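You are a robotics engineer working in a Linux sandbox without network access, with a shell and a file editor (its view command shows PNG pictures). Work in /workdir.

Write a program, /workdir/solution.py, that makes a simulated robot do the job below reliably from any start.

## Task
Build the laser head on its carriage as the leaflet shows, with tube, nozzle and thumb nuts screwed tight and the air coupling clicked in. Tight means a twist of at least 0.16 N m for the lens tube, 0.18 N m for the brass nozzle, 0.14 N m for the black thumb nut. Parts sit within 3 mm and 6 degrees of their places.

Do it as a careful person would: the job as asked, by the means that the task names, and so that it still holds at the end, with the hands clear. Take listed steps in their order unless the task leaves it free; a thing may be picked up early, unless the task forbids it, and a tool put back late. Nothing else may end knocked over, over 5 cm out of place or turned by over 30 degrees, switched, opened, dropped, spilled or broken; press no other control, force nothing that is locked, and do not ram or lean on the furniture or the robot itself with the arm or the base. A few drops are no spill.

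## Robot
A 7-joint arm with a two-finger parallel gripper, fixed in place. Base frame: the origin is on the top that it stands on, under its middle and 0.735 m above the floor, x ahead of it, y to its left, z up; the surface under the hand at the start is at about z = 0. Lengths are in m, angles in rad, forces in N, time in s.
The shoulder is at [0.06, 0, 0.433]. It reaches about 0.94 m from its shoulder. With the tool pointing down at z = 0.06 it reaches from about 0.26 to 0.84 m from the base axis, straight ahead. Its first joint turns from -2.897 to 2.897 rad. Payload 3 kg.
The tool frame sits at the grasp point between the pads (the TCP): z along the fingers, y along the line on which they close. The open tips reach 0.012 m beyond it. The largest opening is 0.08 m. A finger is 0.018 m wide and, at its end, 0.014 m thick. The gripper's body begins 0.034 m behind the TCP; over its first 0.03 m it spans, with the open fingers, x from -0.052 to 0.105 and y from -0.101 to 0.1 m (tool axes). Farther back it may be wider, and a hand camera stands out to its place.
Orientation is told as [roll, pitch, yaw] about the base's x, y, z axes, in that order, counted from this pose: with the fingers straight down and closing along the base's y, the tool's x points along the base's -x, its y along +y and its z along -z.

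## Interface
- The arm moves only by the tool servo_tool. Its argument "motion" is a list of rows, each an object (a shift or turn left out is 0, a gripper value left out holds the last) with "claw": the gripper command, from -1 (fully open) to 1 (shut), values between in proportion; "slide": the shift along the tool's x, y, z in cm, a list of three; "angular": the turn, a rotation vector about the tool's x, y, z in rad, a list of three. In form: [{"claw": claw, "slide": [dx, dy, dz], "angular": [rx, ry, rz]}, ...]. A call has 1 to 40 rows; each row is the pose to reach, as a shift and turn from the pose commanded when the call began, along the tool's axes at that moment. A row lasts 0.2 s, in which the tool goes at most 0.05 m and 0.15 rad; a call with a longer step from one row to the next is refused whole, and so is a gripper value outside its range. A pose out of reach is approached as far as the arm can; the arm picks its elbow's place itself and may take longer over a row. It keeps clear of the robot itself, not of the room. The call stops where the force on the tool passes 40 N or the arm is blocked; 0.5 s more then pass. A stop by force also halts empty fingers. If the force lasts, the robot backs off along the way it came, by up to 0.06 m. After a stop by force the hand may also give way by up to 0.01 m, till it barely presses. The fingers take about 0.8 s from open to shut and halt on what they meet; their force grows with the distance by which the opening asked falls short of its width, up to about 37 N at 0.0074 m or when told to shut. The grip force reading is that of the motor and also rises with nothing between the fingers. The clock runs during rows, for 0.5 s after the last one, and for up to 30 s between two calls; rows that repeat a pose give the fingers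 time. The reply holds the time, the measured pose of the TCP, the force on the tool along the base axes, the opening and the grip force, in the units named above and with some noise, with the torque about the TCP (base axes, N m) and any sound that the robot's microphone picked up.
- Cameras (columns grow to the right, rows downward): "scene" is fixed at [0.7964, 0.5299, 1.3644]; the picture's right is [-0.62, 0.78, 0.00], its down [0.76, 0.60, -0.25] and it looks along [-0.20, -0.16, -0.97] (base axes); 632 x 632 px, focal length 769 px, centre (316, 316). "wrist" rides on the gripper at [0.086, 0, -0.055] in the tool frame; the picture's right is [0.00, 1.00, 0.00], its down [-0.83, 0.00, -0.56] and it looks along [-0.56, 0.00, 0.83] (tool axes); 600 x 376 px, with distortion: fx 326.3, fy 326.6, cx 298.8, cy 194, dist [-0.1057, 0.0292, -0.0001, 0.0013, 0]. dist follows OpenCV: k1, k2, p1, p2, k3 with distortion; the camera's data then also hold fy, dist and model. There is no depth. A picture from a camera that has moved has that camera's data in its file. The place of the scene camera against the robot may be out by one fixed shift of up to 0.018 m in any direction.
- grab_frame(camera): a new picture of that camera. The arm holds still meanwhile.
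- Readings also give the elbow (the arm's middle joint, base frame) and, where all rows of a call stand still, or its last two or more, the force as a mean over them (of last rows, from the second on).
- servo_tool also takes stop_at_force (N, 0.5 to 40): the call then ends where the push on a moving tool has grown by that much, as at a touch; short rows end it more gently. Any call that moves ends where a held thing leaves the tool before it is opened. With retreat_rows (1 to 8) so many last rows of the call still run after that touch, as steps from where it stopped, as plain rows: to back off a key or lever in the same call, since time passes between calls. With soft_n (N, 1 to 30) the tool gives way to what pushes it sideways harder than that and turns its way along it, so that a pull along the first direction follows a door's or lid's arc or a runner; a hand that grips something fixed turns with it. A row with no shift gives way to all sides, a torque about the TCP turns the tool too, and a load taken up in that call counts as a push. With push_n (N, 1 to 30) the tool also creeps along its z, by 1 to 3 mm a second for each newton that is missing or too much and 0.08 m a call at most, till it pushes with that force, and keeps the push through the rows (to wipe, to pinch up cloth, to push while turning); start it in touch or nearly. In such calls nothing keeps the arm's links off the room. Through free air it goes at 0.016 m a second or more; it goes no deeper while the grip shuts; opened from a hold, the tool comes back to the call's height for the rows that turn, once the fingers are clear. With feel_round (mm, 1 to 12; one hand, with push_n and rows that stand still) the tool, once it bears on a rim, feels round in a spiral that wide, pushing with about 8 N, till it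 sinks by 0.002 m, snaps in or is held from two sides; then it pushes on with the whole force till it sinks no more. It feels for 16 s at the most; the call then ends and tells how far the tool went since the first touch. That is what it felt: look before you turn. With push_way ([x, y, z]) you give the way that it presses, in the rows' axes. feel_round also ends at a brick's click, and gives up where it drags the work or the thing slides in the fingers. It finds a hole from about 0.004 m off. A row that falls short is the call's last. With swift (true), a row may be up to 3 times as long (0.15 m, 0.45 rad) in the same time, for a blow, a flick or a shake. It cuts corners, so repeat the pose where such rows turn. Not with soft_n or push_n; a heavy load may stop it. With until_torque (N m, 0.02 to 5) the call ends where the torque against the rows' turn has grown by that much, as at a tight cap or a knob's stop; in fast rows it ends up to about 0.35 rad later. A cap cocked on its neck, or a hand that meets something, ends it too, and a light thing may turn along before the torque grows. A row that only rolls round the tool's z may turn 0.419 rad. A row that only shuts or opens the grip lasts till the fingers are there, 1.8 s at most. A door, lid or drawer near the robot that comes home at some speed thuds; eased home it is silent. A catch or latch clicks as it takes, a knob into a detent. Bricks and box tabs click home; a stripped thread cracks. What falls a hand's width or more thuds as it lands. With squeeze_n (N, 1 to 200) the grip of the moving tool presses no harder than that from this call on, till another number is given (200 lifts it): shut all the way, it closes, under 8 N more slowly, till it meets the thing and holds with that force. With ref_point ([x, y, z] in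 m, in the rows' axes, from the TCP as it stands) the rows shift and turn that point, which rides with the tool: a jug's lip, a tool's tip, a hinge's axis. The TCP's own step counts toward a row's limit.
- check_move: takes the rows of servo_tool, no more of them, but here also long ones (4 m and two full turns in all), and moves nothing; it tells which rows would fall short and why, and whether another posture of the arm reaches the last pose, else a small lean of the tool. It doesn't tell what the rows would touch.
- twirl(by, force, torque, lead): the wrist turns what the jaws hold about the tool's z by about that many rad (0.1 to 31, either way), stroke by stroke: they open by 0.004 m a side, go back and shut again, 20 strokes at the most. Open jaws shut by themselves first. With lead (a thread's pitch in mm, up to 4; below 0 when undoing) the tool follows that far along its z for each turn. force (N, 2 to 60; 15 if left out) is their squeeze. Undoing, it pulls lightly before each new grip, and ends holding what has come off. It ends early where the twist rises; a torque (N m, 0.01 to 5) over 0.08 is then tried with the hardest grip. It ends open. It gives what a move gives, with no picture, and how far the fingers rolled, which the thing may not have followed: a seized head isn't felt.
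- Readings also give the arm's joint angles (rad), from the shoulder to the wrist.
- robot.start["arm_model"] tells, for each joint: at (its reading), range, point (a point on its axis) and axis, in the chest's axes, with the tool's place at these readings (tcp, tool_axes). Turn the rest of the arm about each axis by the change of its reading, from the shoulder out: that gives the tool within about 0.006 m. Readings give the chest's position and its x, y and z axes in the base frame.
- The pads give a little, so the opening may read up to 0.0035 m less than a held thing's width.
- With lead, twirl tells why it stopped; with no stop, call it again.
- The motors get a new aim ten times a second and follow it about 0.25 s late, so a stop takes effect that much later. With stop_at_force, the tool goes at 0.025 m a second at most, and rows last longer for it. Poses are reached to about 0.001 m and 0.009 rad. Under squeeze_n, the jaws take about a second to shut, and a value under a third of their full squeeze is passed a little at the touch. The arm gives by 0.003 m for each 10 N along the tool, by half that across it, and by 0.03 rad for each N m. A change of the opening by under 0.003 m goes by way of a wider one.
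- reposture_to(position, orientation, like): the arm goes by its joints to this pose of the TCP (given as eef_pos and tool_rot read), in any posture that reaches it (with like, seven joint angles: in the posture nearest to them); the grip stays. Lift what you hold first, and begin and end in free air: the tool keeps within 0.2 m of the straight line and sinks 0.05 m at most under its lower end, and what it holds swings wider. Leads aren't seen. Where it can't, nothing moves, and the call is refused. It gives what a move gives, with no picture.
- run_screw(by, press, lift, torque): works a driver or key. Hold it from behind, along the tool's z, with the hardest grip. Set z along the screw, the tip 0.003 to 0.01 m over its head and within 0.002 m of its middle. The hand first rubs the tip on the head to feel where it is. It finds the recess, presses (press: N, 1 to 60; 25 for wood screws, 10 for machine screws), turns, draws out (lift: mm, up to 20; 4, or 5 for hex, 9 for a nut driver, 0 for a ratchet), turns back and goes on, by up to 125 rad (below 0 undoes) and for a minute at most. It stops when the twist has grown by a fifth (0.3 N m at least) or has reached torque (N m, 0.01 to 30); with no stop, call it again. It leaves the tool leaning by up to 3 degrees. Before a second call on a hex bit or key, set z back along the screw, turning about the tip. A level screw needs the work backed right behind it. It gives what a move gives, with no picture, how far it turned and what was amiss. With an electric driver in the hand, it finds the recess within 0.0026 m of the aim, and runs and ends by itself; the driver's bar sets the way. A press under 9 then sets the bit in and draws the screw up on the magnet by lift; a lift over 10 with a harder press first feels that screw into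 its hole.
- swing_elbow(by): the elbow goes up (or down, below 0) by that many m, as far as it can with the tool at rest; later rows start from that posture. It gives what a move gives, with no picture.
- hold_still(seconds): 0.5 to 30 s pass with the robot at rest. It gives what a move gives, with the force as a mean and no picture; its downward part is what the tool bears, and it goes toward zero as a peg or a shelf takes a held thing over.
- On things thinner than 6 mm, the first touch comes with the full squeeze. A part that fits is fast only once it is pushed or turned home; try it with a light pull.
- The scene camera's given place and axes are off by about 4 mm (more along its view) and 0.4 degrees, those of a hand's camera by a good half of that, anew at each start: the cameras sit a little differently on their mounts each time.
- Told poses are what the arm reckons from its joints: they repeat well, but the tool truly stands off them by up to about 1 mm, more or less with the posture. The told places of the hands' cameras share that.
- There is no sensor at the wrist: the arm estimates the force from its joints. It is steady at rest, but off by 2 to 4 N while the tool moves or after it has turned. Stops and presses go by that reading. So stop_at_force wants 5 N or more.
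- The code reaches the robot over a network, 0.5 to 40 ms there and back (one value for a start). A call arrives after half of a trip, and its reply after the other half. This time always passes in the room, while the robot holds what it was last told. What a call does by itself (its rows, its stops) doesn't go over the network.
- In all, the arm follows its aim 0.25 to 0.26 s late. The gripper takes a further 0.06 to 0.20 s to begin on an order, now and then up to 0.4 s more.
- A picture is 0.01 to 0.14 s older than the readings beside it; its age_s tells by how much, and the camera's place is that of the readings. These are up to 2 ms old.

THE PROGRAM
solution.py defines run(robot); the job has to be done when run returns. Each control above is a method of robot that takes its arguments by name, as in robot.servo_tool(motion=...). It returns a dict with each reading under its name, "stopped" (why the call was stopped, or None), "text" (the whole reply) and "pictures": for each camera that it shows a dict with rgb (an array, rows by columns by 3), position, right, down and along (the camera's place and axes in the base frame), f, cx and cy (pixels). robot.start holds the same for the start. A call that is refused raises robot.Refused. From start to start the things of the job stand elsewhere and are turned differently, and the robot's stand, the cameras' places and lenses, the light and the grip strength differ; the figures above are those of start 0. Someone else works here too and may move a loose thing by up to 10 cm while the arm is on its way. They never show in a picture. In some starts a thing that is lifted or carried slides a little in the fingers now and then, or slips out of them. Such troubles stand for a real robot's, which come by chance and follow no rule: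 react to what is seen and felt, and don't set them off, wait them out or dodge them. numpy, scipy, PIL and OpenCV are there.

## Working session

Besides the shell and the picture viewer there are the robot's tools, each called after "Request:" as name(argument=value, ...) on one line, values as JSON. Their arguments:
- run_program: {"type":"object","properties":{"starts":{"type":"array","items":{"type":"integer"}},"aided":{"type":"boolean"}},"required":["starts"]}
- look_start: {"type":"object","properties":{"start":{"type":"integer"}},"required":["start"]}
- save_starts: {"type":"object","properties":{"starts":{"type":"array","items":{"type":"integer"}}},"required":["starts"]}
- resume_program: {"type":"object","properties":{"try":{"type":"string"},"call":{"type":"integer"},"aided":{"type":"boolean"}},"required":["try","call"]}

Start 0 reads:
time: 0.0
eef_pos: [0.2894, 0.3271, 0.3063]
tool_rot: [0.0, 0.0, -0.002]
force: [0.0, 0.0, 0.0]
ft_torque: [0.0, 0.0, 0.0]
opening: 0.0801
grasp_force: 0.1
joint angles: [0.927, -0.239, 0.035, 2.7, 0.014, 0.681, 0.951]
elbow: [0.061, 0.006, 0.76]
chest position: [-0.0001, 0.0001, 0.4331]
chest axes: [[1.0, -0.0002, 0.0], [0.0002, 1.0, 0.0], [0.0, 0.0, 1.0]]
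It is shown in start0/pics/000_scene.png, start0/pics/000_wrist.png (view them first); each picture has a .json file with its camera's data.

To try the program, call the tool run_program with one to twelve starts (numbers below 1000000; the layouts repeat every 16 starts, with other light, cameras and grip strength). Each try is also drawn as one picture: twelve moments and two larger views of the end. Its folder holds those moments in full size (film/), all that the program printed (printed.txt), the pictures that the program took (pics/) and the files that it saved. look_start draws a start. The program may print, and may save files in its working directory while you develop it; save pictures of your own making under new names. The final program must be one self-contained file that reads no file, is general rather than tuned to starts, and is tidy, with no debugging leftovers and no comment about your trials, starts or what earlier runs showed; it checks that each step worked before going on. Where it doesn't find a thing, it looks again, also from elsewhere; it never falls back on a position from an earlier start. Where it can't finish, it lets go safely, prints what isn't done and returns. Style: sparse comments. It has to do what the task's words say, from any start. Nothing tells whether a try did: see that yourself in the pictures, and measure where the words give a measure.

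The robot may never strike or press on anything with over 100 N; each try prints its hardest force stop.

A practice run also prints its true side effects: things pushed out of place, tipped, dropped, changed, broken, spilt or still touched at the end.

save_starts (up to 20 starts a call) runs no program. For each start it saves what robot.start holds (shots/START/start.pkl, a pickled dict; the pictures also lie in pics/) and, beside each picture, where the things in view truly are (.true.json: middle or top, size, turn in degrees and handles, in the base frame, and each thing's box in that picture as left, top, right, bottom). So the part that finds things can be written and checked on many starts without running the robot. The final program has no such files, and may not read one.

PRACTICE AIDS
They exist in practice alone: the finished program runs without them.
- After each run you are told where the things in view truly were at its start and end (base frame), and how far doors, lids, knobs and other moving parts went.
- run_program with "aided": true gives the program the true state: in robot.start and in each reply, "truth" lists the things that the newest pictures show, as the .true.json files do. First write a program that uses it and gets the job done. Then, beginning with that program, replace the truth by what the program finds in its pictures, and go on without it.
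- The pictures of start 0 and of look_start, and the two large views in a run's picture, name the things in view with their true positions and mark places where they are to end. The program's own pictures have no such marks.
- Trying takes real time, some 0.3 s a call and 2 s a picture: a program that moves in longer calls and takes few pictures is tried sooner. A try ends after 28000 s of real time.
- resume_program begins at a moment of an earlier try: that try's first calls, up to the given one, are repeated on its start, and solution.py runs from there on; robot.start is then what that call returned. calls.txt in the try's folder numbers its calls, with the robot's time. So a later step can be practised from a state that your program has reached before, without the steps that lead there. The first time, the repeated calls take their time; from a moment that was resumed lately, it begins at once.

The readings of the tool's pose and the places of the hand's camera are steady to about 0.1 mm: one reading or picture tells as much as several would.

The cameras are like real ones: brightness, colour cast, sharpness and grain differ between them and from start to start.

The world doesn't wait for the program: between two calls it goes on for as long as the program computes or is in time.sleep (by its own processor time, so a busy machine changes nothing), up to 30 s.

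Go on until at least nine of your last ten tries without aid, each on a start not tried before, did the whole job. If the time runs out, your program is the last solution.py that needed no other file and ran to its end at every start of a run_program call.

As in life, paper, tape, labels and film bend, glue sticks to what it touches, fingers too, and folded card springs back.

```bash
cd /workdir; ls -laR . | head -60; cat start0/pics/*.json; nproc; free -g; python3 -c "import cv2, scipy, numpy; print(cv2.__version__, scipy.__version__, numpy.__version__)"; pip list 2>/dev/null
```

```text
.:
total 16
drwxr-xr-x  4 agent agent 4096 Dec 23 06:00 .
drwxr-xr-x 22 root  root  4096 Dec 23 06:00 ..
drwxr-xr-x  2 agent agent 4096 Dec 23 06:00 pics
drwxr-xr-x  3 agent agent 4096 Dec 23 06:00 start0

./pics:
total 8
drwxr-xr-x 2 agent agent 4096 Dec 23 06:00 .
drwxr-xr-x 4 agent agent 4096 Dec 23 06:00 ..

./start0:
total 12
drwxr-xr-x 3 agent agent 4096 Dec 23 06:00 .
drwxr-xr-x 4 agent agent 4096 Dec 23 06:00 ..
drwxr-xr-x 2 agent agent 4096 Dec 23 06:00 pics

./start0/pics:
total 908
drwxr-xr-x 2 agent agent   4096 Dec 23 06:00 .
drwxr-xr-x 3 agent agent   4096 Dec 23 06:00 ..
-rw-r--r-- 1 agent agent    198 Jan  1  1970 000_scene.json
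-rw-r--r-- 1 agent agent 620294 Jan  1  1970 000_scene.png
-rw-r--r-- 1 agent agent    275 Jan  1  1970 000_wrist.json
-rw-r--r-- 1 agent agent 290258 Jan  1  1970 000_wrist.png
{"position": [0.7964, 0.5299, 1.3644], "right": [-0.6224, 0.7827, 0.0], "down": [0.7578, 0.6027, -0.2501], "along": [-0.1958, -0.1557, -0.9682], "f": 768.6, "cx": 316.0, "cy": 316.0, "age_s": 0.045}{"position": [0.2048, 0.327, 0.3613], "right": [0.0022, 1.0, -0.0006], "down": [0.8277, -0.0015, 0.5613], "along": [0.5613, -0.0017, -0.8277], "f": 326.3, "cx": 298.8, "cy": 194.0, "fy": 326.6, "dist": [-0.1057, 0.0292, -0.0001, 0.0013, 0], "model": "radial", "age_s": 0.036}2
               total        used        free      shared  buff/cache   available
Mem:               3           0           3           0           0           3
Swap:              0           0           0
4.12.0 1.16.1 2.3.5
```

View /workdir/start0/pics/000_scene.png

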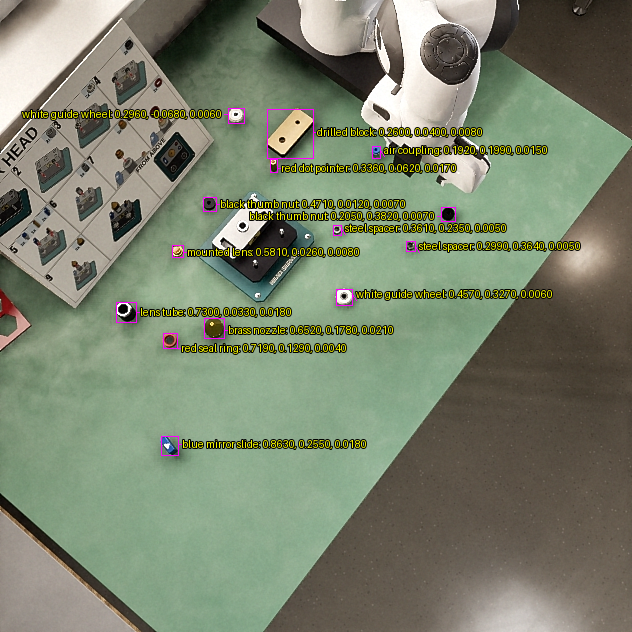

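View /workdir/start0/pics/000_wrist.png

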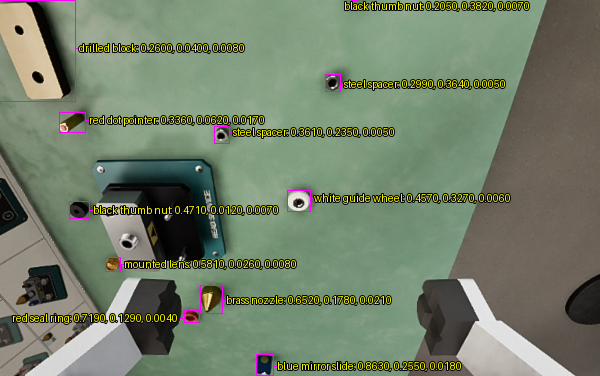

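Request:
save_starts(starts=[0,1,2,3,4,5,6,7,8,9,10,11,12,13,14,15])

```text
shots/0: start.pkl, pics/000_scene.true.json, pics/000_wrist.true.json
shots/1: start.pkl, pics/000_scene.true.json, pics/000_wrist.true.json
shots/2: start.pkl, pics/000_scene.true.json, pics/000_wrist.true.json
shots/3: start.pkl, pics/000_scene.true.json, pics/000_wrist.true.json
shots/4: start.pkl, pics/000_scene.true.json, pics/000_wrist.true.json
shots/5: start.pkl, pics/000_scene.true.json, pics/000_wrist.true.json
shots/6: start.pkl, pics/000_scene.true.json, pics/000_wrist.true.json
shots/7: start.pkl, pics/000_scene.true.json, pics/000_wrist.true.json
shots/8: start.pkl, pics/000_scene.true.json, pics/000_wrist.true.json
shots/9: start.pkl, pics/000_scene.true.json, pics/000_wrist.true.json
shots/10: start.pkl, pics/000_scene.true.json, pics/000_wrist.true.json
shots/11: start.pkl, pics/000_scene.true.json, pics/000_wrist.true.json
shots/12: start.pkl, pics/000_scene.true.json, pics/000_wrist.true.json
shots/13: start.pkl, pics/000_scene.true.json, pics/000_wrist.true.json
shots/14: start.pkl, pics/000_scene.true.json, pics/000_wrist.true.json
shots/15: start.pkl, pics/000_scene.true.json, pics/000_wrist.true.json
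```

Request:
look_start(start=1)

```text
time: 0.0
eef_pos: [0.335, 0.3507, 0.293]
tool_rot: [0.0, 0.0, 0.0]
force: [0.0, 0.0, 0.0]
ft_torque: [0.0, 0.0, 0.0]
opening: 0.0799
grasp_force: 0.0
joint angles: [0.845, -0.075, 0.061, 2.562, 0.007, 0.654, 0.901]
elbow: [0.095, 0.0471, 0.754]
chest position: [-0.0, 0.0001, 0.4331]
chest axes: [[1.0, 0.0, 0.0], [0.0, 1.0, 0.0], [0.0, 0.0, 1.0]]
pictures: runs/002_start1/pics/000_scene.png, runs/002_start1/pics/000_wrist.png
```

```bash
cd /workdir; ls -R shots/0 runs; cat shots/0/pics/000_scene.true.json; python3 -c "
import pickle
d=pickle.load(open('shots/0/start.pkl','rb'))
for k,v in d.items():
    if k=='pictures':
        for c,p in v.items(): print(c,{a:(b if a!='rgb' else b.shape) for a,b in p.items()})
    else: print(k,repr(v))
"
```

```text
runs:
002_start1

runs/002_start1:
pics

runs/002_start1/pics:
000_scene.json
000_scene.png
000_wrist.json
000_wrist.png

shots/0:
pics
start.pkl

shots/0/pics:
000_scene.json
000_scene.png
000_scene.true.json
000_wrist.json
000_wrist.png
000_wrist.true.json
{"time_s": 0.0, "things": [{"name": "blue mirror slide", "centre": [0.863, 0.255, 0.018], "size": [0.012, 0.03, 0.036], "yaw": 167.0, "tilt": 0, "foot_top_z": [0.0, 0.036], "box": [161, 436, 178, 455]}, {"name": "red dot pointer", "centre": [0.336, 0.062, 0.017], "size": [0.012, 0.012, 0.034], "yaw": -136.0, "tilt": 0, "foot_top_z": [0.0, 0.034], "box": [270, 159, 277, 172]}, {"name": "mounted lens", "centre": [0.581, 0.026, 0.008], "size": [0.02, 0.02, 0.015], "yaw": -67.0, "tilt": 0, "foot_top_z": [0.0, 0.015], "box": [172, 245, 183, 257]}, {"name": "red seal ring", "centre": [0.719, 0.129, 0.004], "size": [0.025, 0.025, 0.008], "yaw": -10.0, "tilt": 0, "foot_top_z": [0.0, 0.009], "box": [163, 333, 177, 348]}, {"name": "steel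 spacer", "centre": [0.361, 0.235, 0.005], "size": [0.016, 0.016, 0.01], "yaw": -43.0, "tilt": 0, "foot_top_z": [0.0, 0.01], "box": [333, 225, 341, 235]}, {"name": "white guide wheel", "centre": [0.457, 0.327, 0.006], "size": [0.03, 0.03, 0.011], "yaw": -147.0, "tilt": 0, "foot_top_z": [0.0, 0.011], "box": [336, 289, 352, 305]}, {"name": "steel spacer", "centre": [0.299, 0.364, 0.005], "size": [0.016, 0.016, 0.01], "yaw": 93.0, "tilt": 0, "foot_top_z": [0.0, 0.01], "box": [406, 241, 415, 251]}, {"name": "white guide wheel", "centre": [0.296, -0.068, 0.006], "size": [0.03, 0.03, 0.011], "yaw": -62.0, "tilt": 0, "foot_top_z": [0.0, 0.011], "box": [228, 108, 244, 123]}, {"name": "air coupling", "centre": [0.192, 0.199, 0.015], "size": [0.015, 0.015, 0.029], "yaw": 179.0, "tilt": 0, "foot_top_z": [0.0, 0.029], "box": [372, 146, 380, 158]}, {"name": "lens tube", "centre": [0.73, 0.033, 0.018], "size": [0.03, 0.03, 0.036], "yaw": 34.0, "tilt": 0, "foot_top_z": [0.0, 0.036], "box": [116, 302, 136, 322]}, {"name": "brass nozzle", "centre": [0.652, 0.178, 0.021], "size": [0.035, 0.035, 0.041], "yaw": 165.0, "tilt": 0, "foot_top_z": [0.0, 0.041], "box": [204, 318, 224, 338]}, {"name": "black thumb nut", "centre": [0.471, 0.012, 0.007], "size": [0.024, 0.024, 0.013], "yaw": -43.0, "tilt": 0, "foot_top_z": [0.0, 0.013], "box": [203, 197, 216, 211]}, {"name": "black thumb nut", "centre": [0.205, 0.382, 0.007], "size": [0.024, 0.024, 0.013], "yaw": 122.0, "tilt": 0, "foot_top_z": [0.0, 0.013], "box": [441, 207, 455, 221]}, {"name": "drilled block", "centre": [0.26, 0.04, 0.008], "size": [0.096, 0.044, 0.016], "yaw": 180.0, "tilt": 0, "foot_top_z": [0.0, 0.016], "box": [267, 109, 313, 158]}]}stopped None
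text 'time: 0.0\neef_pos: [0.2894, 0.3271, 0.3063]\ntool_rot: [0.0, 0.0, -0.002]\nforce: [0.0, 0.0, 0.0]\nft_torque: [0.0, 0.0, 0.0]\nopening: 0.0801\ngrasp_force: 0.1\njoint angles: [0.927, -0.239, 0.035, 2.7, 0.014, 0.681, 0.951]\nelbow: [0.061, 0.006, 0.76]\nchest position: [-0.0001, 0.0001, 0.4331]\nchest axes: [[1.0, -0.0002, 0.0], [0.0002, 1.0, 0.0], [0.0, 0.0, 1.0]]'
time 0.0
eef_pos [0.2894, 0.3271, 0.3063]
tool_rot [0.0, 0.0, -0.002]
force [0.0, 0.0, 0.0]
ft_torque [0.0, 0.0, 0.0]
opening 0.0801
grasp_force 0.1
joint angles [0.927, -0.239, 0.035, 2.7, 0.014, 0.681, 0.951]
elbow [0.061, 0.006, 0.76]
chest position [-0.0001, 0.0001, 0.4331]
chest axes [[1.0, -0.0002, 0.0], [0.0002, 1.0, 0.0], [0.0, 0.0, 1.0]]
scene {'position': array([0.7964, 0.5299, 1.3644]), 'right': array([-0.6224,  0.7827,  0.    ]), 'down': array([ 0.7578,  0.6027, -0.2501]), 'along': array([-0.1958, -0.1557, -0.9682]), 'f': 768.6, 'cx': 316.0, 'cy': 316.0, 'age_s': 0.045, 'rgb': (632, 632, 3)}
wrist {'position': array([0.2048, 0.327 , 0.3613]), 'right': array([ 2.2e-03,  1.0e+00, -6.0e-04]), 'down': array([ 0.8277, -0.0015,  0.5613]), 'along': array([ 0.5613, -0.0017, -0.8277]), 'f': 326.3, 'cx': 298.8, 'cy': 194.0, 'fy': 326.6, 'dist': array([-1.057e-01,  2.920e-02, -1.000e-04,  1.300e-03,  0.000e+00]), 'model': 'radial', 'age_s': 0.036, 'rgb': (376, 600, 3)}
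arm_model {'at': [0.92712, -0.23928, 0.03403, 2.69915, 0.01309, 0.6812, 0.95138], 'range': [[-2.86234, 2.86234], [-1.72788, 1.72788], [-2.86234, 2.86234], [0.10472, 3.03687], [-2.86234, 2.86234], [-0.57596, 3.12414], [-3.64774, 2.07694]], 'point': [[0.06, 0.0, 0.0], [0.06, 0.0, 0.0], [0.0151, -0.0599, 0.307], [0.0609, 0.0059, 0.3266], [0.2379, 0.2554, 0.0803], [0.2379, 0.2554, 0.0803], [0.2891, 0.3271, -0.0266]], 'axis': [[0.0, 0.0, 1.0], [-0.7999, 0.6001, 0.0], [-0.1422, -0.1895, 0.9715], [-0.8193, 0.5733, -0.0081], [0.3663, 0.5126, -0.7766], [-0.8135, 0.5816, 0.0002], [0.0001, 0.0004, -1.0]], 'slides': [False, False, False, False, False, False, False], 'tcp': [0.2891, 0.3271, -0.1266], 'tool_axes': [[-1.0, 0.0012, -0.0001], [0.0012, 1.0, 0.0004], [0.0001, 0.0004, -1.0]]}
```

View /workdir/runs/002_start1/pics/000_scene.png

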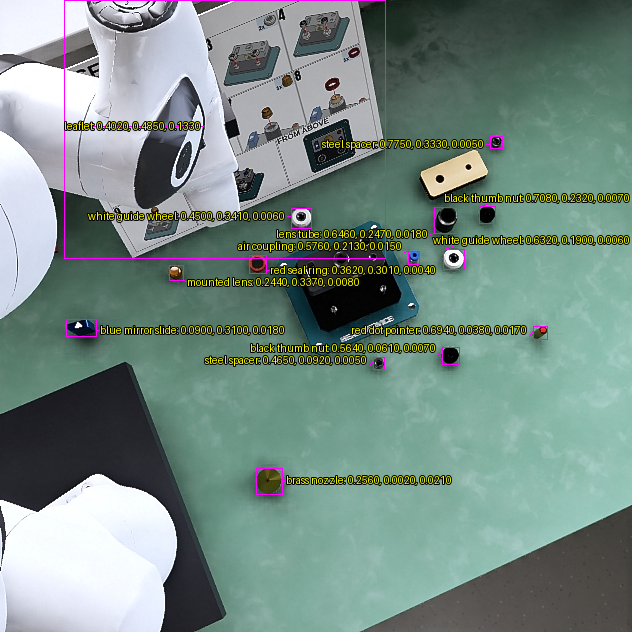

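```bash
cd /workdir; mkdir -p dev v; cat > dev/sheet.py <<'E'
import pickle, numpy as np, cv2, json
from PIL import Image
for g in range(4):
    ims=[]
    for s in range(4*g,4*g+4):
        d=pickle.load(open(f'shots/{s}/start.pkl','rb'))
        im=d['pictures']['scene']['rgb'].copy()
        p=d['pictures']['scene']
        print(s,im.shape,p['position'],p['along'],p['f'],d['eef_pos'],d['tool_rot'],d['chest position'],d['pictures']['wrist']['f'],d['pictures']['wrist']['rgb'].shape)
        im=cv2.resize(im,(632,632))
        cv2.putText(im,str(s),(10,30),0,1,(255,0,0),2)
        ims.append(im)
    Image.fromarray(np.vstack([np.hstack(ims[:2]),np.hstack(ims[2:])])).save(f'v/sheet{g}.png')
E
python3 dev/sheet.py; python3 - <<'E'
import json
for s in range(16):
    a=json.load(open(f'/workdir/shots/{s}/pics/000_scene.true.json'))['things']
    b=json.load(open(f'/workdir/shots/{s}/pics/000_wrist.true.json'))['things']
    print(s,len(a),len(b),sorted(set(t['name'] for t in a+b)-set(t['name'] for t in json.load(open(f'/workdir/shots/0/pics/000_scene.true.json'))['things'])), set(t['tilt'] for t in a+b))
E
```

```text
0 (632, 632, 3) [0.7964 0.5299 1.3644] [-0.1958 -0.1557 -0.9682] 768.6 [0.2894, 0.3271, 0.3063] [0.0, 0.0, -0.002] [-0.0001, 0.0001, 0.4331] 326.3 (376, 600, 3)
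1 (632, 632, 3) [ 0.3206 -0.0354  1.0569] [ 0.0905  0.2084 -0.9738] 733.6 [0.335, 0.3507, 0.293] [0.0, 0.0, 0.0] [-0.0, 0.0001, 0.4331] 326.3 (376, 600, 3)
2 (632, 632, 3) [0.0137 0.7048 1.0025] [ 0.2914 -0.1738 -0.9407] 742.7 [0.4361, 0.3419, 0.3181] [0.0, 0.0, 0.002] [0.0001, 0.0001, 0.433] 326.3 (376, 600, 3)
3 (632, 632, 3) [ 0.7083 -0.1018  1.0236] [-0.164  -0.2022 -0.9655] 704.8 [0.305, -0.3451, 0.3012] [0.0, 0.0, 0.0] [-0.0001, 0.0001, 0.4331] 326.3 (376, 600, 3)
4 (632, 632, 3) [0.458  0.5668 0.9896] [ 0.0072 -0.3394 -0.9406] 652.9 [0.5457, -0.003, 0.3517] [0.0, 0.0, 0.0] [0.0, -0.0001, 0.433] 326.3 (376, 600, 3)
5 (632, 632, 3) [0.5972 0.0604 0.9961] [-0.2494  0.1836 -0.9509] 672.5 [0.5455, -0.0028, 0.3538] [0.0, 0.0, 0.002] [0.0, -0.0002, 0.4331] 326.3 (376, 600, 3)
6 (632, 632, 3) [0.4951 0.7087 0.8286] [-0.0672 -0.5544 -0.8295] 591.3 [0.5364, 0.0279, 0.366] [0.0, 0.0, 0.0] [-0.0001, -0.0001, 0.433] 326.3 (376, 600, 3)
7 (632, 632, 3) [0.0376 0.4561 1.0096] [ 0.2537 -0.0033 -0.9673] 709.7 [0.0522, 0.3937, 0.3674] [0.0, 0.0, 0.0] [0.0001, -0.0001, 0.4331] 326.3 (376, 600, 3)
8 (632, 632, 3) [0.4151 0.3718 0.9976] [ 0.057  -0.1772 -0.9825] 646.5 [0.3636, 0.3208, 0.3141] [0.0, 0.0, 0.002] [0.0, -0.0001, 0.433] 326.3 (376, 600, 3)
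9 (632, 632, 3) [0.1179 0.541  1.0437] [ 0.2426 -0.1848 -0.9524] 659.0 [0.4791, 0.0769, 0.2754] [0.0, 0.0, 0.002] [-0.0, 0.0001, 0.4329] 326.3 (376, 600, 3)
10 (632, 632, 3) [-0.1122  0.544   1.0281] [ 0.3167 -0.0706 -0.9459] 622.0 [0.4697, 0.2317, 0.3103] [0.002, -0.002, 0.0] [-0.0, 0.0, 0.433] 326.3 (376, 600, 3)
11 (632, 632, 3) [0.2996 1.37   0.7679] [ 0.0254 -0.8641 -0.5027] 868.2 [0.4722, 0.3014, 0.3277] [0.0, -0.002, 0.002] [-0.0001, -0.0, 0.4329] 326.3 (376, 600, 3)
12 (632, 632, 3) [0.5212 0.6558 1.3092] [-0.0249 -0.317  -0.9481] 868.2 [0.5462, 0.0495, 0.3546] [0.0, 0.0, 0.0] [0.0001, -0.0002, 0.433] 326.3 (376, 600, 3)
13 (632, 632, 3) [ 0.7914 -0.2933  1.0414] [-0.2565  0.0599 -0.9647] 596.7 [0.4962, -0.0126, 0.3393] [0.0, 0.0, 0.0] [-0.0, -0.0001, 0.433] 326.3 (376, 600, 3)
14 (632, 632, 3) [-0.146   0.4452  0.6811] [ 0.7519 -0.2254 -0.6196] 633.8 [0.436, 0.3245, 0.3507] [0.0, 0.002, 0.0] [0.0001, 0.0001, 0.4331] 326.3 (376, 600, 3)
15 (632, 632, 3) [0.3902 0.6353 0.9967] [ 0.1784 -0.3397 -0.9235] 707.0 [0.4807, 0.2449, 0.3533] [0.0, 0.002, 0.0] [0.0001, -0.0, 0.4329] 326.3 (376, 600, 3)
0 14 14 [] {0}
1 14 14 ['leaflet'] {0}
2 15 15 ['leaflet'] {0}
3 15 15 ['leaflet'] {0}
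4 14 14 ['leaflet'] {0}
5 12 12 [] {0}
6 15 15 ['leaflet'] {0}
7 13 13 [] {0}
8 13 13 [] {0}
9 15 15 ['leaflet'] {0}
10 15 15 ['leaflet'] {0, 180}
11 14 14 ['leaflet'] {0}
12 14 14 ['leaflet'] {0}
13 13 13 [] {0}
14 13 13 [] {0}
15 15 15 ['leaflet'] {0}
```

View /workdir/v/sheet0.png

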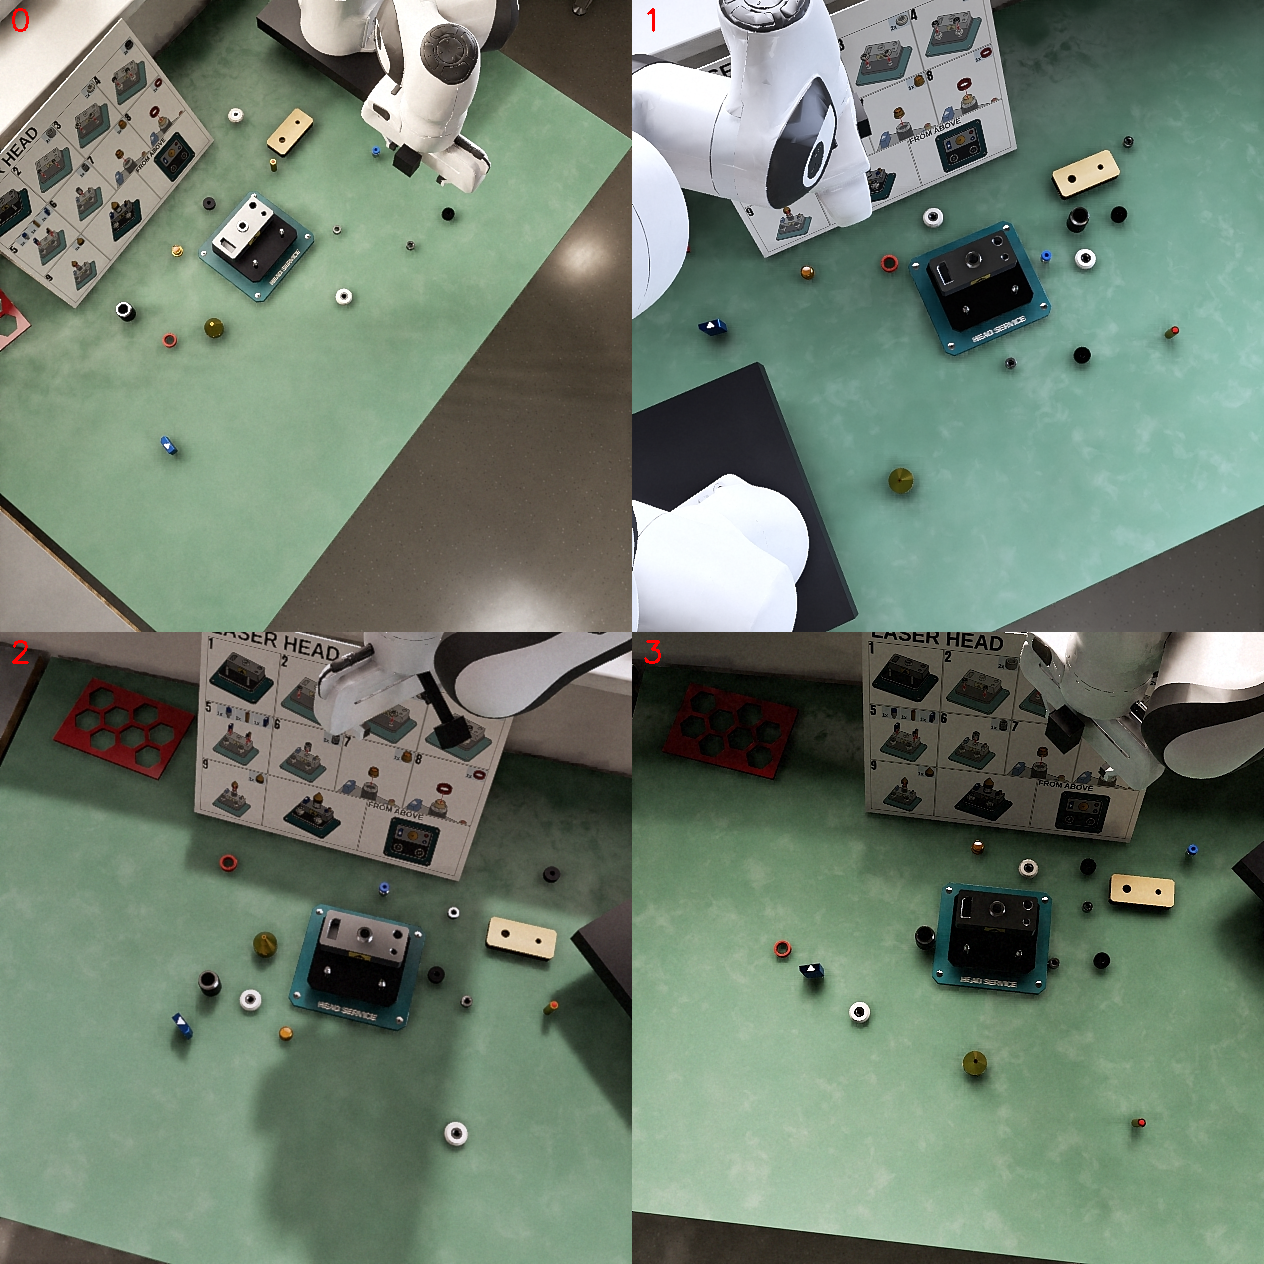

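View /workdir/v/sheet1.png

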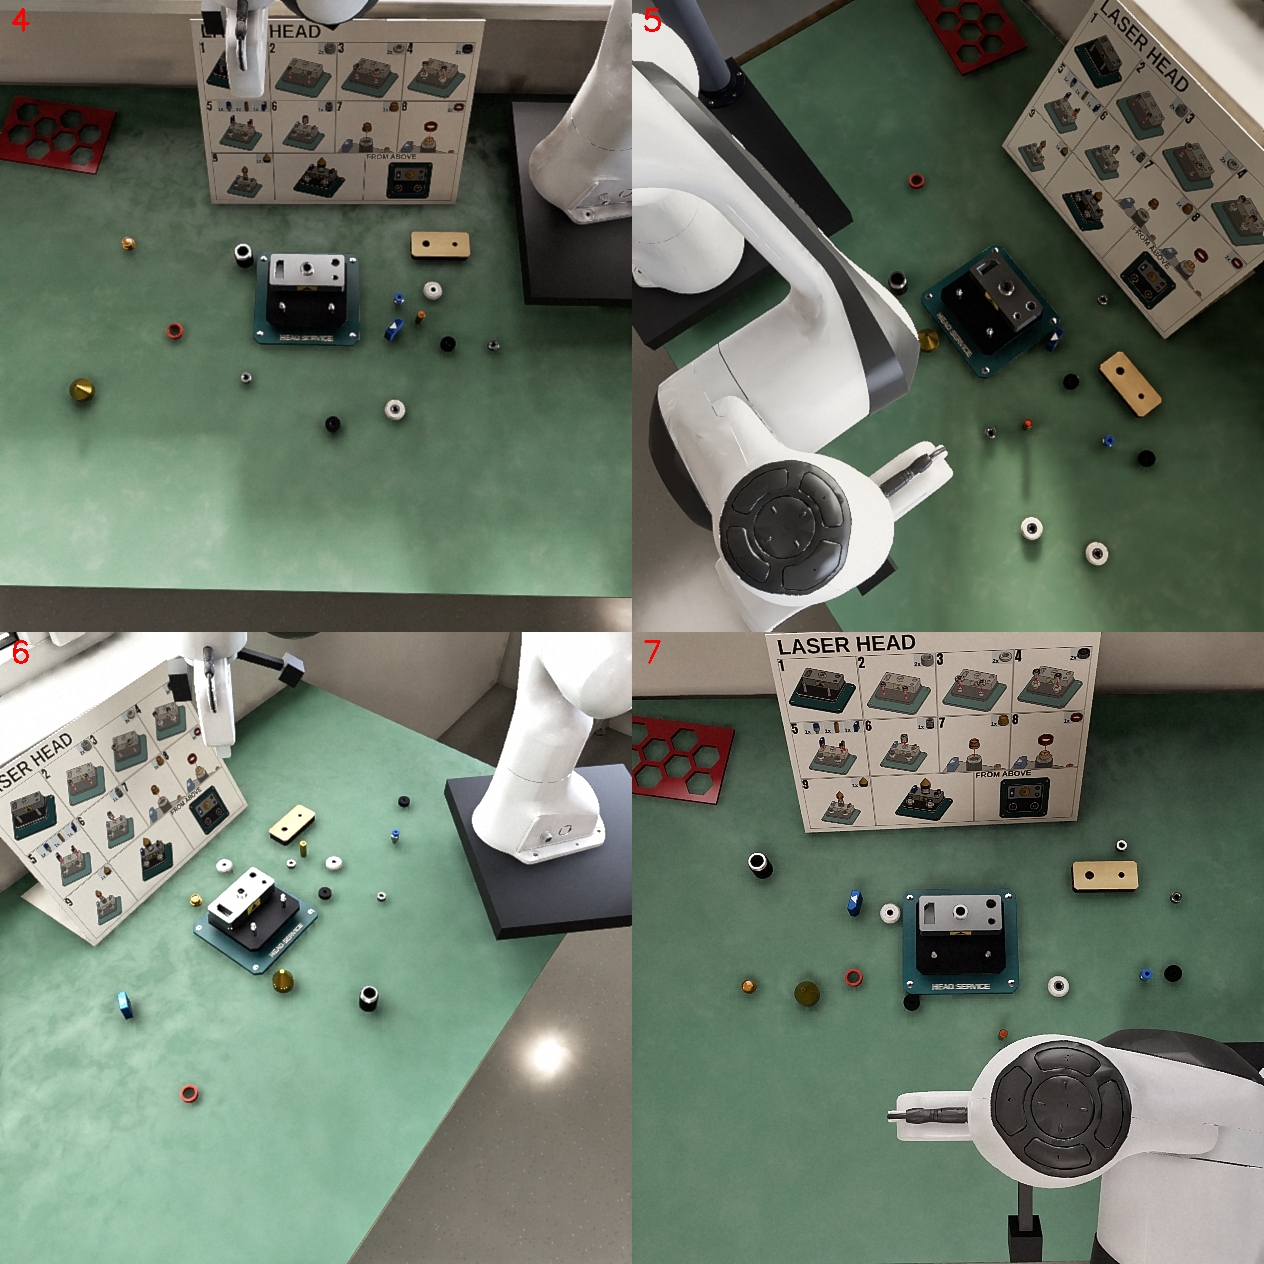

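View /workdir/v/sheet2.png

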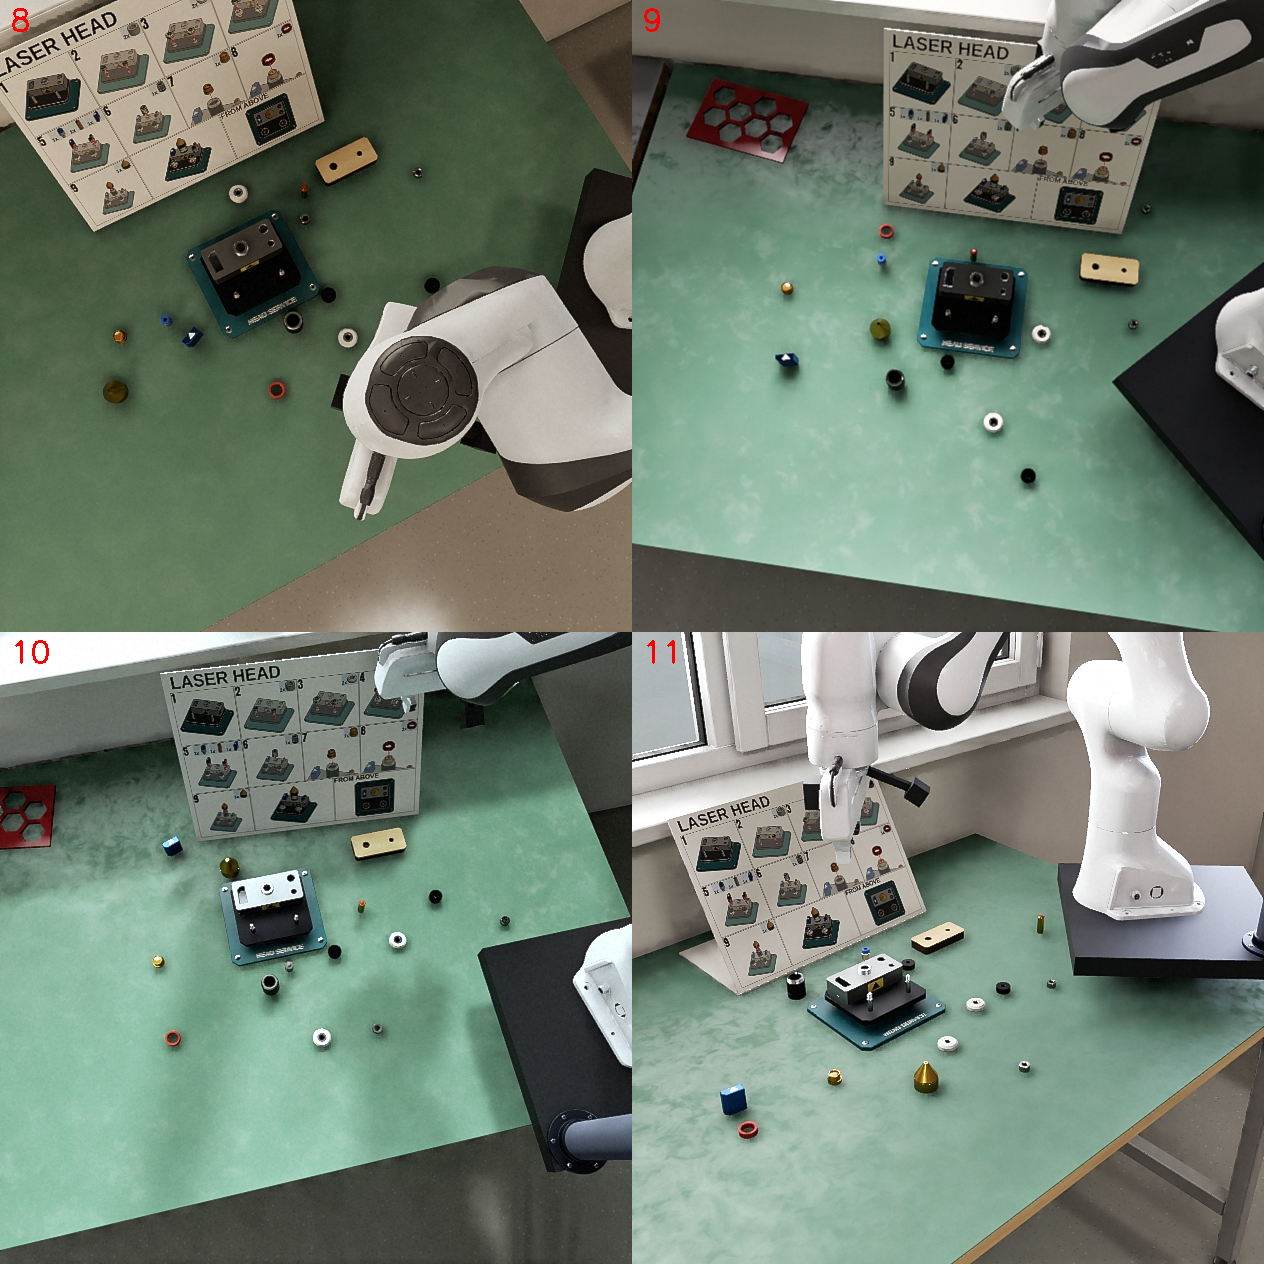

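View /workdir/v/sheet3.png

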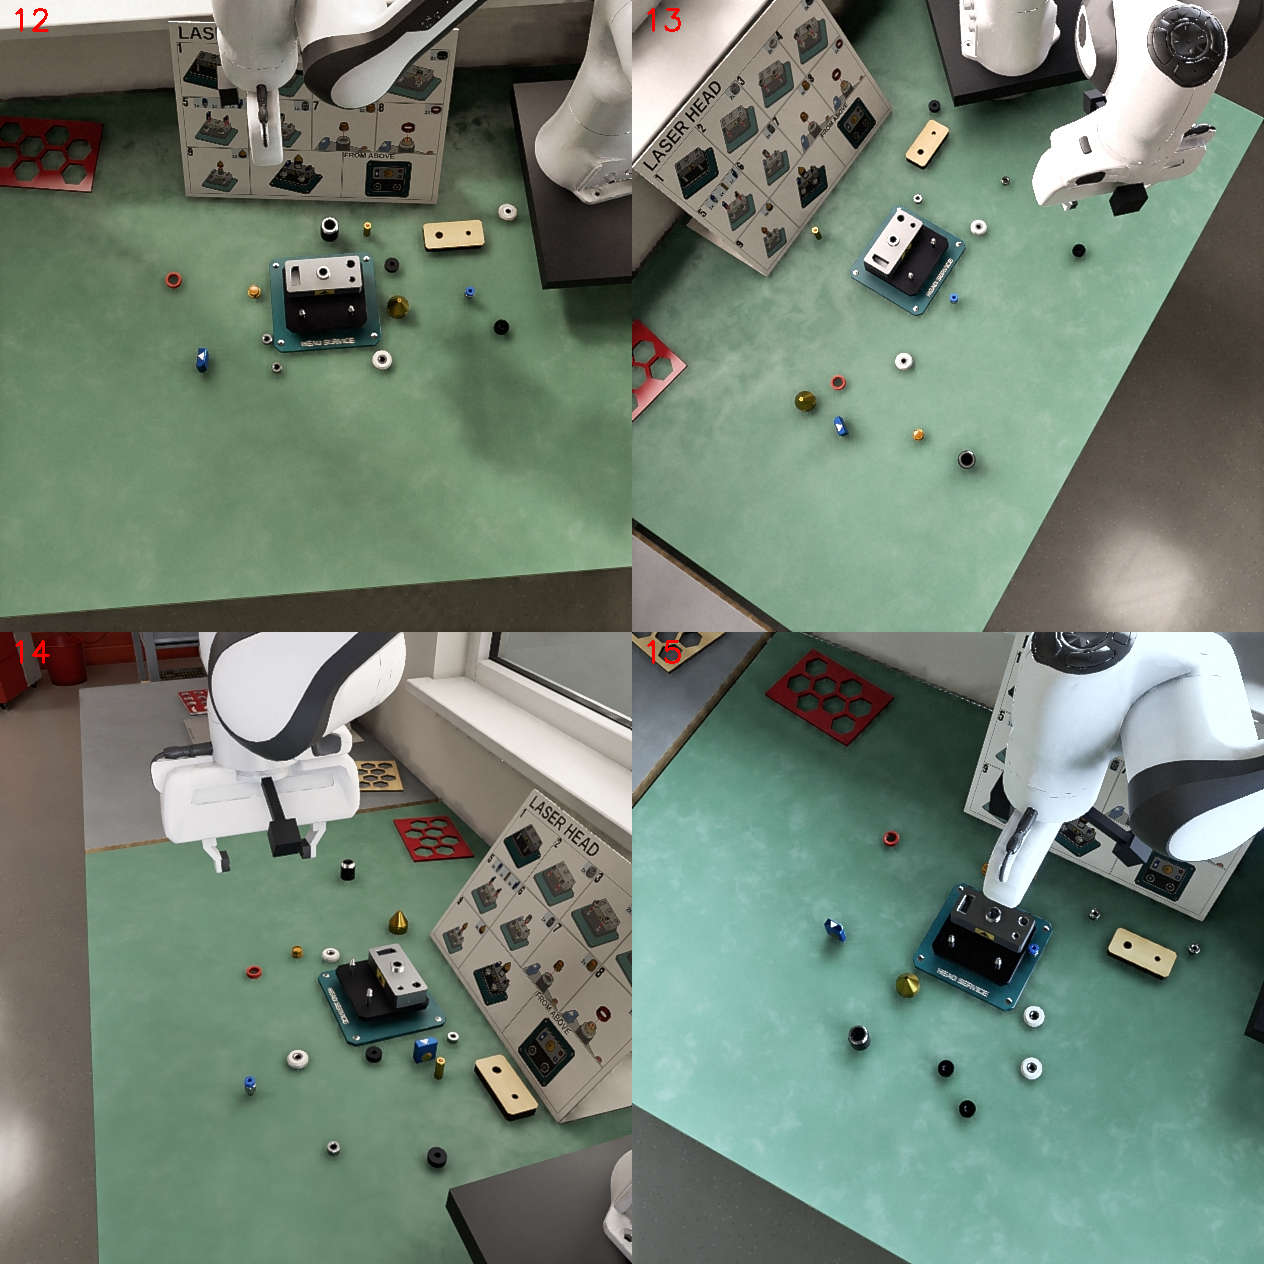

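```bash
cd /workdir; python3 - <<'E'
import json, numpy as np
for s in range(16):
    a=json.load(open(f'/workdir/shots/{s}/pics/000_scene.true.json'))['things']
    print(s,' | '.join(f"{t['name'].split()[-1]} {t['centre'][0]:.2f},{t['centre'][1]:.2f}"+(f" z{t['centre'][2]} yaw{t['yaw']}" if t['name'] in('leaflet','drilled block') else '')+(' TILT' if t['tilt'] else '') for t in a))
a=json.load(open(f'/workdir/shots/10/pics/000_scene.true.json'))['things']
print([t for t in a if t['tilt'] or t['name']=='leaflet'])
import collections
S=collections.defaultdict(set)
for s in range(16):
    for t in json.load(open(f'/workdir/shots/{s}/pics/000_scene.true.json'))['things']:
        S[t['name']].add((tuple(t['size']),tuple(t['foot_top_z'])))
for k,v in S.items(): print(k,v)
E
```

```text
0 slide 0.86,0.26 | pointer 0.34,0.06 | lens 0.58,0.03 | ring 0.72,0.13 | spacer 0.36,0.23 | wheel 0.46,0.33 | spacer 0.30,0.36 | wheel 0.30,-0.07 | coupling 0.19,0.20 | tube 0.73,0.03 | nozzle 0.65,0.18 | nut 0.47,0.01 | nut 0.20,0.38 | block 0.26,0.04 z0.008 yaw180.0
1 slide 0.09,0.31 | pointer 0.69,0.04 | lens 0.24,0.34 | ring 0.36,0.30 | spacer 0.78,0.33 | wheel 0.63,0.19 | spacer 0.47,0.09 | wheel 0.45,0.34 | coupling 0.58,0.21 | tube 0.65,0.25 | nozzle 0.26,0.00 | nut 0.71,0.23 | nut 0.56,0.06 | leaflet 0.40,0.48 z0.133 yaw1.0
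2 slide 0.32,0.73 | pointer 0.09,0.28 | lens 0.24,0.61 | ring 0.52,0.55 | spacer 0.15,0.37 | wheel 0.01,0.48 | spacer 0.28,0.31 | wheel 0.31,0.63 | coupling 0.36,0.38 | tube 0.36,0.67 | nozzle 0.37,0.57 | nut 0.21,0.38 | nut 0.25,0.15 | leaflet 0.53,0.34 z0.133 yaw-137.0 | block 0.19,0.25 z0.008 yaw-135.0
3 slide 0.71,-0.40 | pointer 0.49,0.06 | lens 0.40,-0.41 | ring 0.73,-0.46 | spacer 0.42,-0.19 | wheel 0.36,-0.33 | spacer 0.33,-0.23 | wheel 0.70,-0.31 | coupling 0.15,-0.19 | tube 0.55,-0.34 | nozzle 0.61,-0.15 | nut 0.28,-0.27 | nut 0.37,-0.15 | leaflet 0.28,-0.48 z0.133 yaw134.0 | block 0.25,-0.19 z0.008 yaw135.0
4 slide 0.34,0.24 | pointer 0.30,0.22 | lens 0.78,0.10 | ring 0.69,0.25 | spacer 0.57,0.32 | wheel 0.27,0.17 | spacer 0.18,0.26 | wheel 0.34,0.37 | coupling 0.33,0.19 | tube 0.59,0.12 | nozzle 0.82,0.35 | nut 0.44,0.39 | nut 0.26,0.26 | leaflet 0.44,-0.09 z0.133 yaw-179.0
5 slide 0.47,0.36 | pointer 0.55,0.25 | ring 0.12,0.35 | spacer 0.46,0.47 | wheel 0.75,0.21 | spacer 0.52,0.20 | wheel 0.67,0.16 | coupling 0.64,0.33 | tube 0.25,0.22 | nozzle 0.35,0.20 | nut 0.53,0.34 | nut 0.69,0.36
6 slide 0.74,0.23 | pointer 0.42,-0.07 | lens 0.63,0.03 | ring 0.64,0.38 | spacer 0.45,-0.04 | wheel 0.37,-0.03 | spacer 0.30,0.06 | wheel 0.58,-0.05 | coupling 0.25,-0.08 | tube 0.36,0.27 | nozzle 0.49,0.21 | nut 0.40,0.04 | nut 0.21,-0.18 | leaflet 0.73,-0.12 z0.133 yaw-132.0 | block 0.44,-0.14 z0.008 yaw-135.0
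7 slide 0.37,0.58 | pointer 0.17,0.37 | lens 0.25,0.74 | ring 0.26,0.59 | spacer 0.38,0.10 | wheel 0.24,0.29 | spacer 0.46,0.18 | wheel 0.36,0.53 | coupling 0.26,0.16 | tube 0.43,0.73 | nozzle 0.24,0.65 | nut 0.26,0.12 | nut 0.22,0.50
8 slide 0.65,0.28 | pointer 0.56,0.00 | lens 0.76,0.31 | ring 0.50,0.32 | spacer 0.54,0.04 | wheel 0.66,0.03 | spacer 0.39,-0.09 | wheel 0.42,0.21 | coupling 0.70,0.27 | tube 0.51,0.21 | nozzle 0.74,0.40 | nut 0.32,0.09 | nut 0.47,0.15
9 slide 0.49,0.59 | pointer 0.45,0.24 | lens 0.60,0.53 | ring 0.58,0.33 | spacer 0.20,0.10 | wheel 0.28,0.23 | spacer 0.34,-0.06 | wheel 0.21,0.39 | coupling 0.54,0.37 | tube 0.36,0.47 | nozzle 0.44,0.44 | nut 0.12,0.40 | nut 0.33,0.39 | leaflet 0.55,0.09 z0.133 yaw-135.0 | block 0.30,0.07 z0.008 yaw-135.0
10 slide 0.48,0.68 | pointer 0.29,0.37 | lens 0.27,0.74 | ring 0.13,0.73 | spacer 0.21,0.13 | wheel 0.22,0.32 | spacer 0.07,0.40 | wheel 0.08,0.49 | coupling 0.21,0.52 TILT | tube 0.19,0.56 | nozzle 0.42,0.59 | nut 0.22,0.44 | nut 0.28,0.24 | leaflet 0.57,0.42 z0.133 yaw-94.0 | block 0.41,0.31 z0.008 yaw-90.0
11 slide 0.62,0.47 | pointer 0.18,-0.04 | lens 0.49,0.41 | ring 0.59,0.52 | spacer 0.17,0.14 | wheel 0.30,0.21 | spacer 0.23,0.37 | wheel 0.34,0.32 | coupling 0.49,0.08 | tube 0.59,0.19 | nozzle 0.36,0.41 | nut 0.41,0.10 | nut 0.25,0.16 | leaflet 0.61,-0.02 z0.133 yaw-133.0
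12 slide 0.68,0.27 | pointer 0.40,0.07 | lens 0.59,0.16 | ring 0.72,0.13 | spacer 0.58,0.24 | wheel 0.16,0.05 | spacer 0.56,0.29 | wheel 0.40,0.29 | coupling 0.25,0.20 | tube 0.46,0.07 | nozzle 0.36,0.21 | nut 0.20,0.25 | nut 0.37,0.13 | leaflet 0.48,-0.09 z0.133 yaw174.0
13 slide 0.68,-0.46 | pointer 0.32,-0.43 | lens 0.72,-0.33 | ring 0.60,-0.45 | spacer 0.29,-0.06 | wheel 0.37,-0.14 | spacer 0.29,-0.23 | wheel 0.59,-0.33 | coupling 0.50,-0.21 | tube 0.78,-0.26 | nozzle 0.62,-0.51 | nut 0.10,-0.16 | nut 0.46,0.04
14 slide 0.40,0.12 | pointer 0.36,0.12 | lens 0.68,0.23 | ring 0.65,0.31 | spacer 0.29,0.29 | wheel 0.44,0.29 | spacer 0.41,0.07 | wheel 0.66,0.18 | coupling 0.41,0.37 | tube 0.89,0.06 | nozzle 0.70,0.03 | nut 0.24,0.17 | nut 0.42,0.19
15 slide 0.74,0.32 | pointer 0.51,0.09 | lens 0.58,0.12 | ring 0.75,0.14 | spacer 0.24,0.09 | wheel 0.38,0.38 | spacer 0.40,0.11 | wheel 0.41,0.30 | coupling 0.46,0.22 | tube 0.62,0.45 | nozzle 0.60,0.35 | nut 0.44,0.47 | nut 0.49,0.43 | block 0.31,0.14 z0.008 yaw180.0 | leaflet 0.45,-0.06 z0.133 yaw179.0
[{'name': 'air coupling', 'centre': [0.212, 0.52, 0.015], 'size': [0.015, 0.015, 0.029], 'yaw': -168.0, 'tilt': 180, 'foot_top_z': [0.0, 0.029], 'box': [285, 329, 294, 340]}, {'name': 'leaflet', 'centre': [0.57, 0.421, 0.133], 'size': [0.42, 0.193, 0.265], 'yaw': -94.0, 'tilt': 0, 'foot_top_z': [0.0, 0.265], 'box': [160, 17, 424, 210]}]
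blue mirror slide {((0.012, 0.03, 0.036), (0.0, 0.036))}
red dot pointer {((0.012, 0.012, 0.034), (0.0, 0.034))}
mounted lens {((0.02, 0.02, 0.015), (0.0, 0.015))}
red seal ring {((0.025, 0.025, 0.008), (0.0, 0.009))}
steel spacer {((0.016, 0.016, 0.01), (0.0, 0.01))}
white guide wheel {((0.03, 0.03, 0.011), (0.0, 0.011))}
air coupling {((0.015, 0.015, 0.029), (0.0, 0.029)), ((0.015, 0.015, 0.029), (0.008, 0.037))}
lens tube {((0.03, 0.03, 0.036), (0.0, 0.036))}
brass nozzle {((0.035, 0.035, 0.041), (0.0, 0.041))}
black thumb nut {((0.024, 0.024, 0.013), (0.0, 0.013))}
drilled block {((0.096, 0.044, 0.016), (0.0, 0.016))}
leaflet {((0.42, 0.193, 0.265), (0.0, 0.265))}
```

```bash
cd /workdir; python3 - <<'E'
import json
for s in range(16):
    for t in json.load(open(f'/workdir/shots/{s}/pics/000_scene.true.json'))['things']:
        if t['foot_top_z'][0]>0.001: print(s,t)
E
cat > dev/base0.py <<'E'
import numpy as np, pickle
from scipy.spatial.transform import Rotation as Rot
R0=np.diag([-1.,1.,-1.])
def rot(r,p,y): return Rot.from_euler('xyz',[r,p,y]).as_matrix()@R0
class A:
    def __init__(s,robot):
        s.r=robot; s.last=robot.start; s.claw=-1; s.sync(); s.n=0
    def meas(s): return np.array(s.last['eef_pos']), rot(*s.last['tool_rot'])
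    def sync(s): s.p,s.R=s.meas()
    def go(s,p=None,R=None,claw=None,v=0.04,w=0.14,hold=0,**kw):
        p=s.p if p is None else np.array(p,float); R=s.R if R is None else R
        if claw is not None: s.claw=claw
        d=s.R.T@(p-s.p); a=Rot.from_matrix(s.R.T@R).as_rotvec()
        n=int(max(1,np.ceil(np.linalg.norm(d)/v),np.ceil(np.linalg.norm(a)/w)))
        rows=[dict(claw=s.claw,slide=(d*100*min(k,n)/n).tolist(),angular=(a*min(k,n)/n).tolist()) for k in range(1,n+1+hold)]
        s.last=s.r.servo_tool(motion=rows,**kw)
        if s.last['stopped']: print('STOP',s.last['text']); s.sync()
        else: s.p,s.R=p,R
        return s.last
    def shot(s,name,cam='wrist'):
        r=s.r.grab_frame(camera=cam)
        pickle.dump(r,open(name+'.pkl','wb'))
        return r
    def campose(s,target,dist,yaw,pitch):
        R=rot(0,pitch,yaw)
        c=np.array(target)-dist*(R@np.array([-0.56,0,0.83]))
        return c-R@np.array([0.086,0,-0.055]),R
E
cat dev/base0.py > solution.py; cat >> solution.py <<'E'
def run(robot):
    a=A(robot)
    print(robot.start.get('truth'))
    print([m for m in dir(robot) if not m.startswith('_')])
    r=a.go([0.44,0.2,0.33],rot(0,0,-np.pi/2))
    print(r['text'], r.keys(), r['pictures'].keys())
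    p,R=a.campose([0.44,-0.08,0.14],0.30,-np.pi/2,-0.35)
    a.go(p,R); r=a.shot('all'); print(r['text'], r.keys())
    for j,(y,z) in enumerate([(-0.115,0.19),(-0.06,0.115),(-0.02,0.055)]):
        xs=[0.59,0.49,0.39,0.29]
        for x in (xs if j%2==0 else xs[::-1]):
            p,R=a.campose([x,y,z],0.165,-np.pi/2,-0.25)
            r=a.go(p,R); a.shot(f'l{j}_{x}'); print(p,r['eef_pos'],r['time'])
E
```

```text
15 {'name': 'air coupling', 'centre': [0.457, 0.219, 0.023], 'size': [0.015, 0.015, 0.029], 'yaw': 104.0, 'tilt': 0, 'foot_top_z': [0.008, 0.037], 'box': [395, 312, 407, 326]}
```

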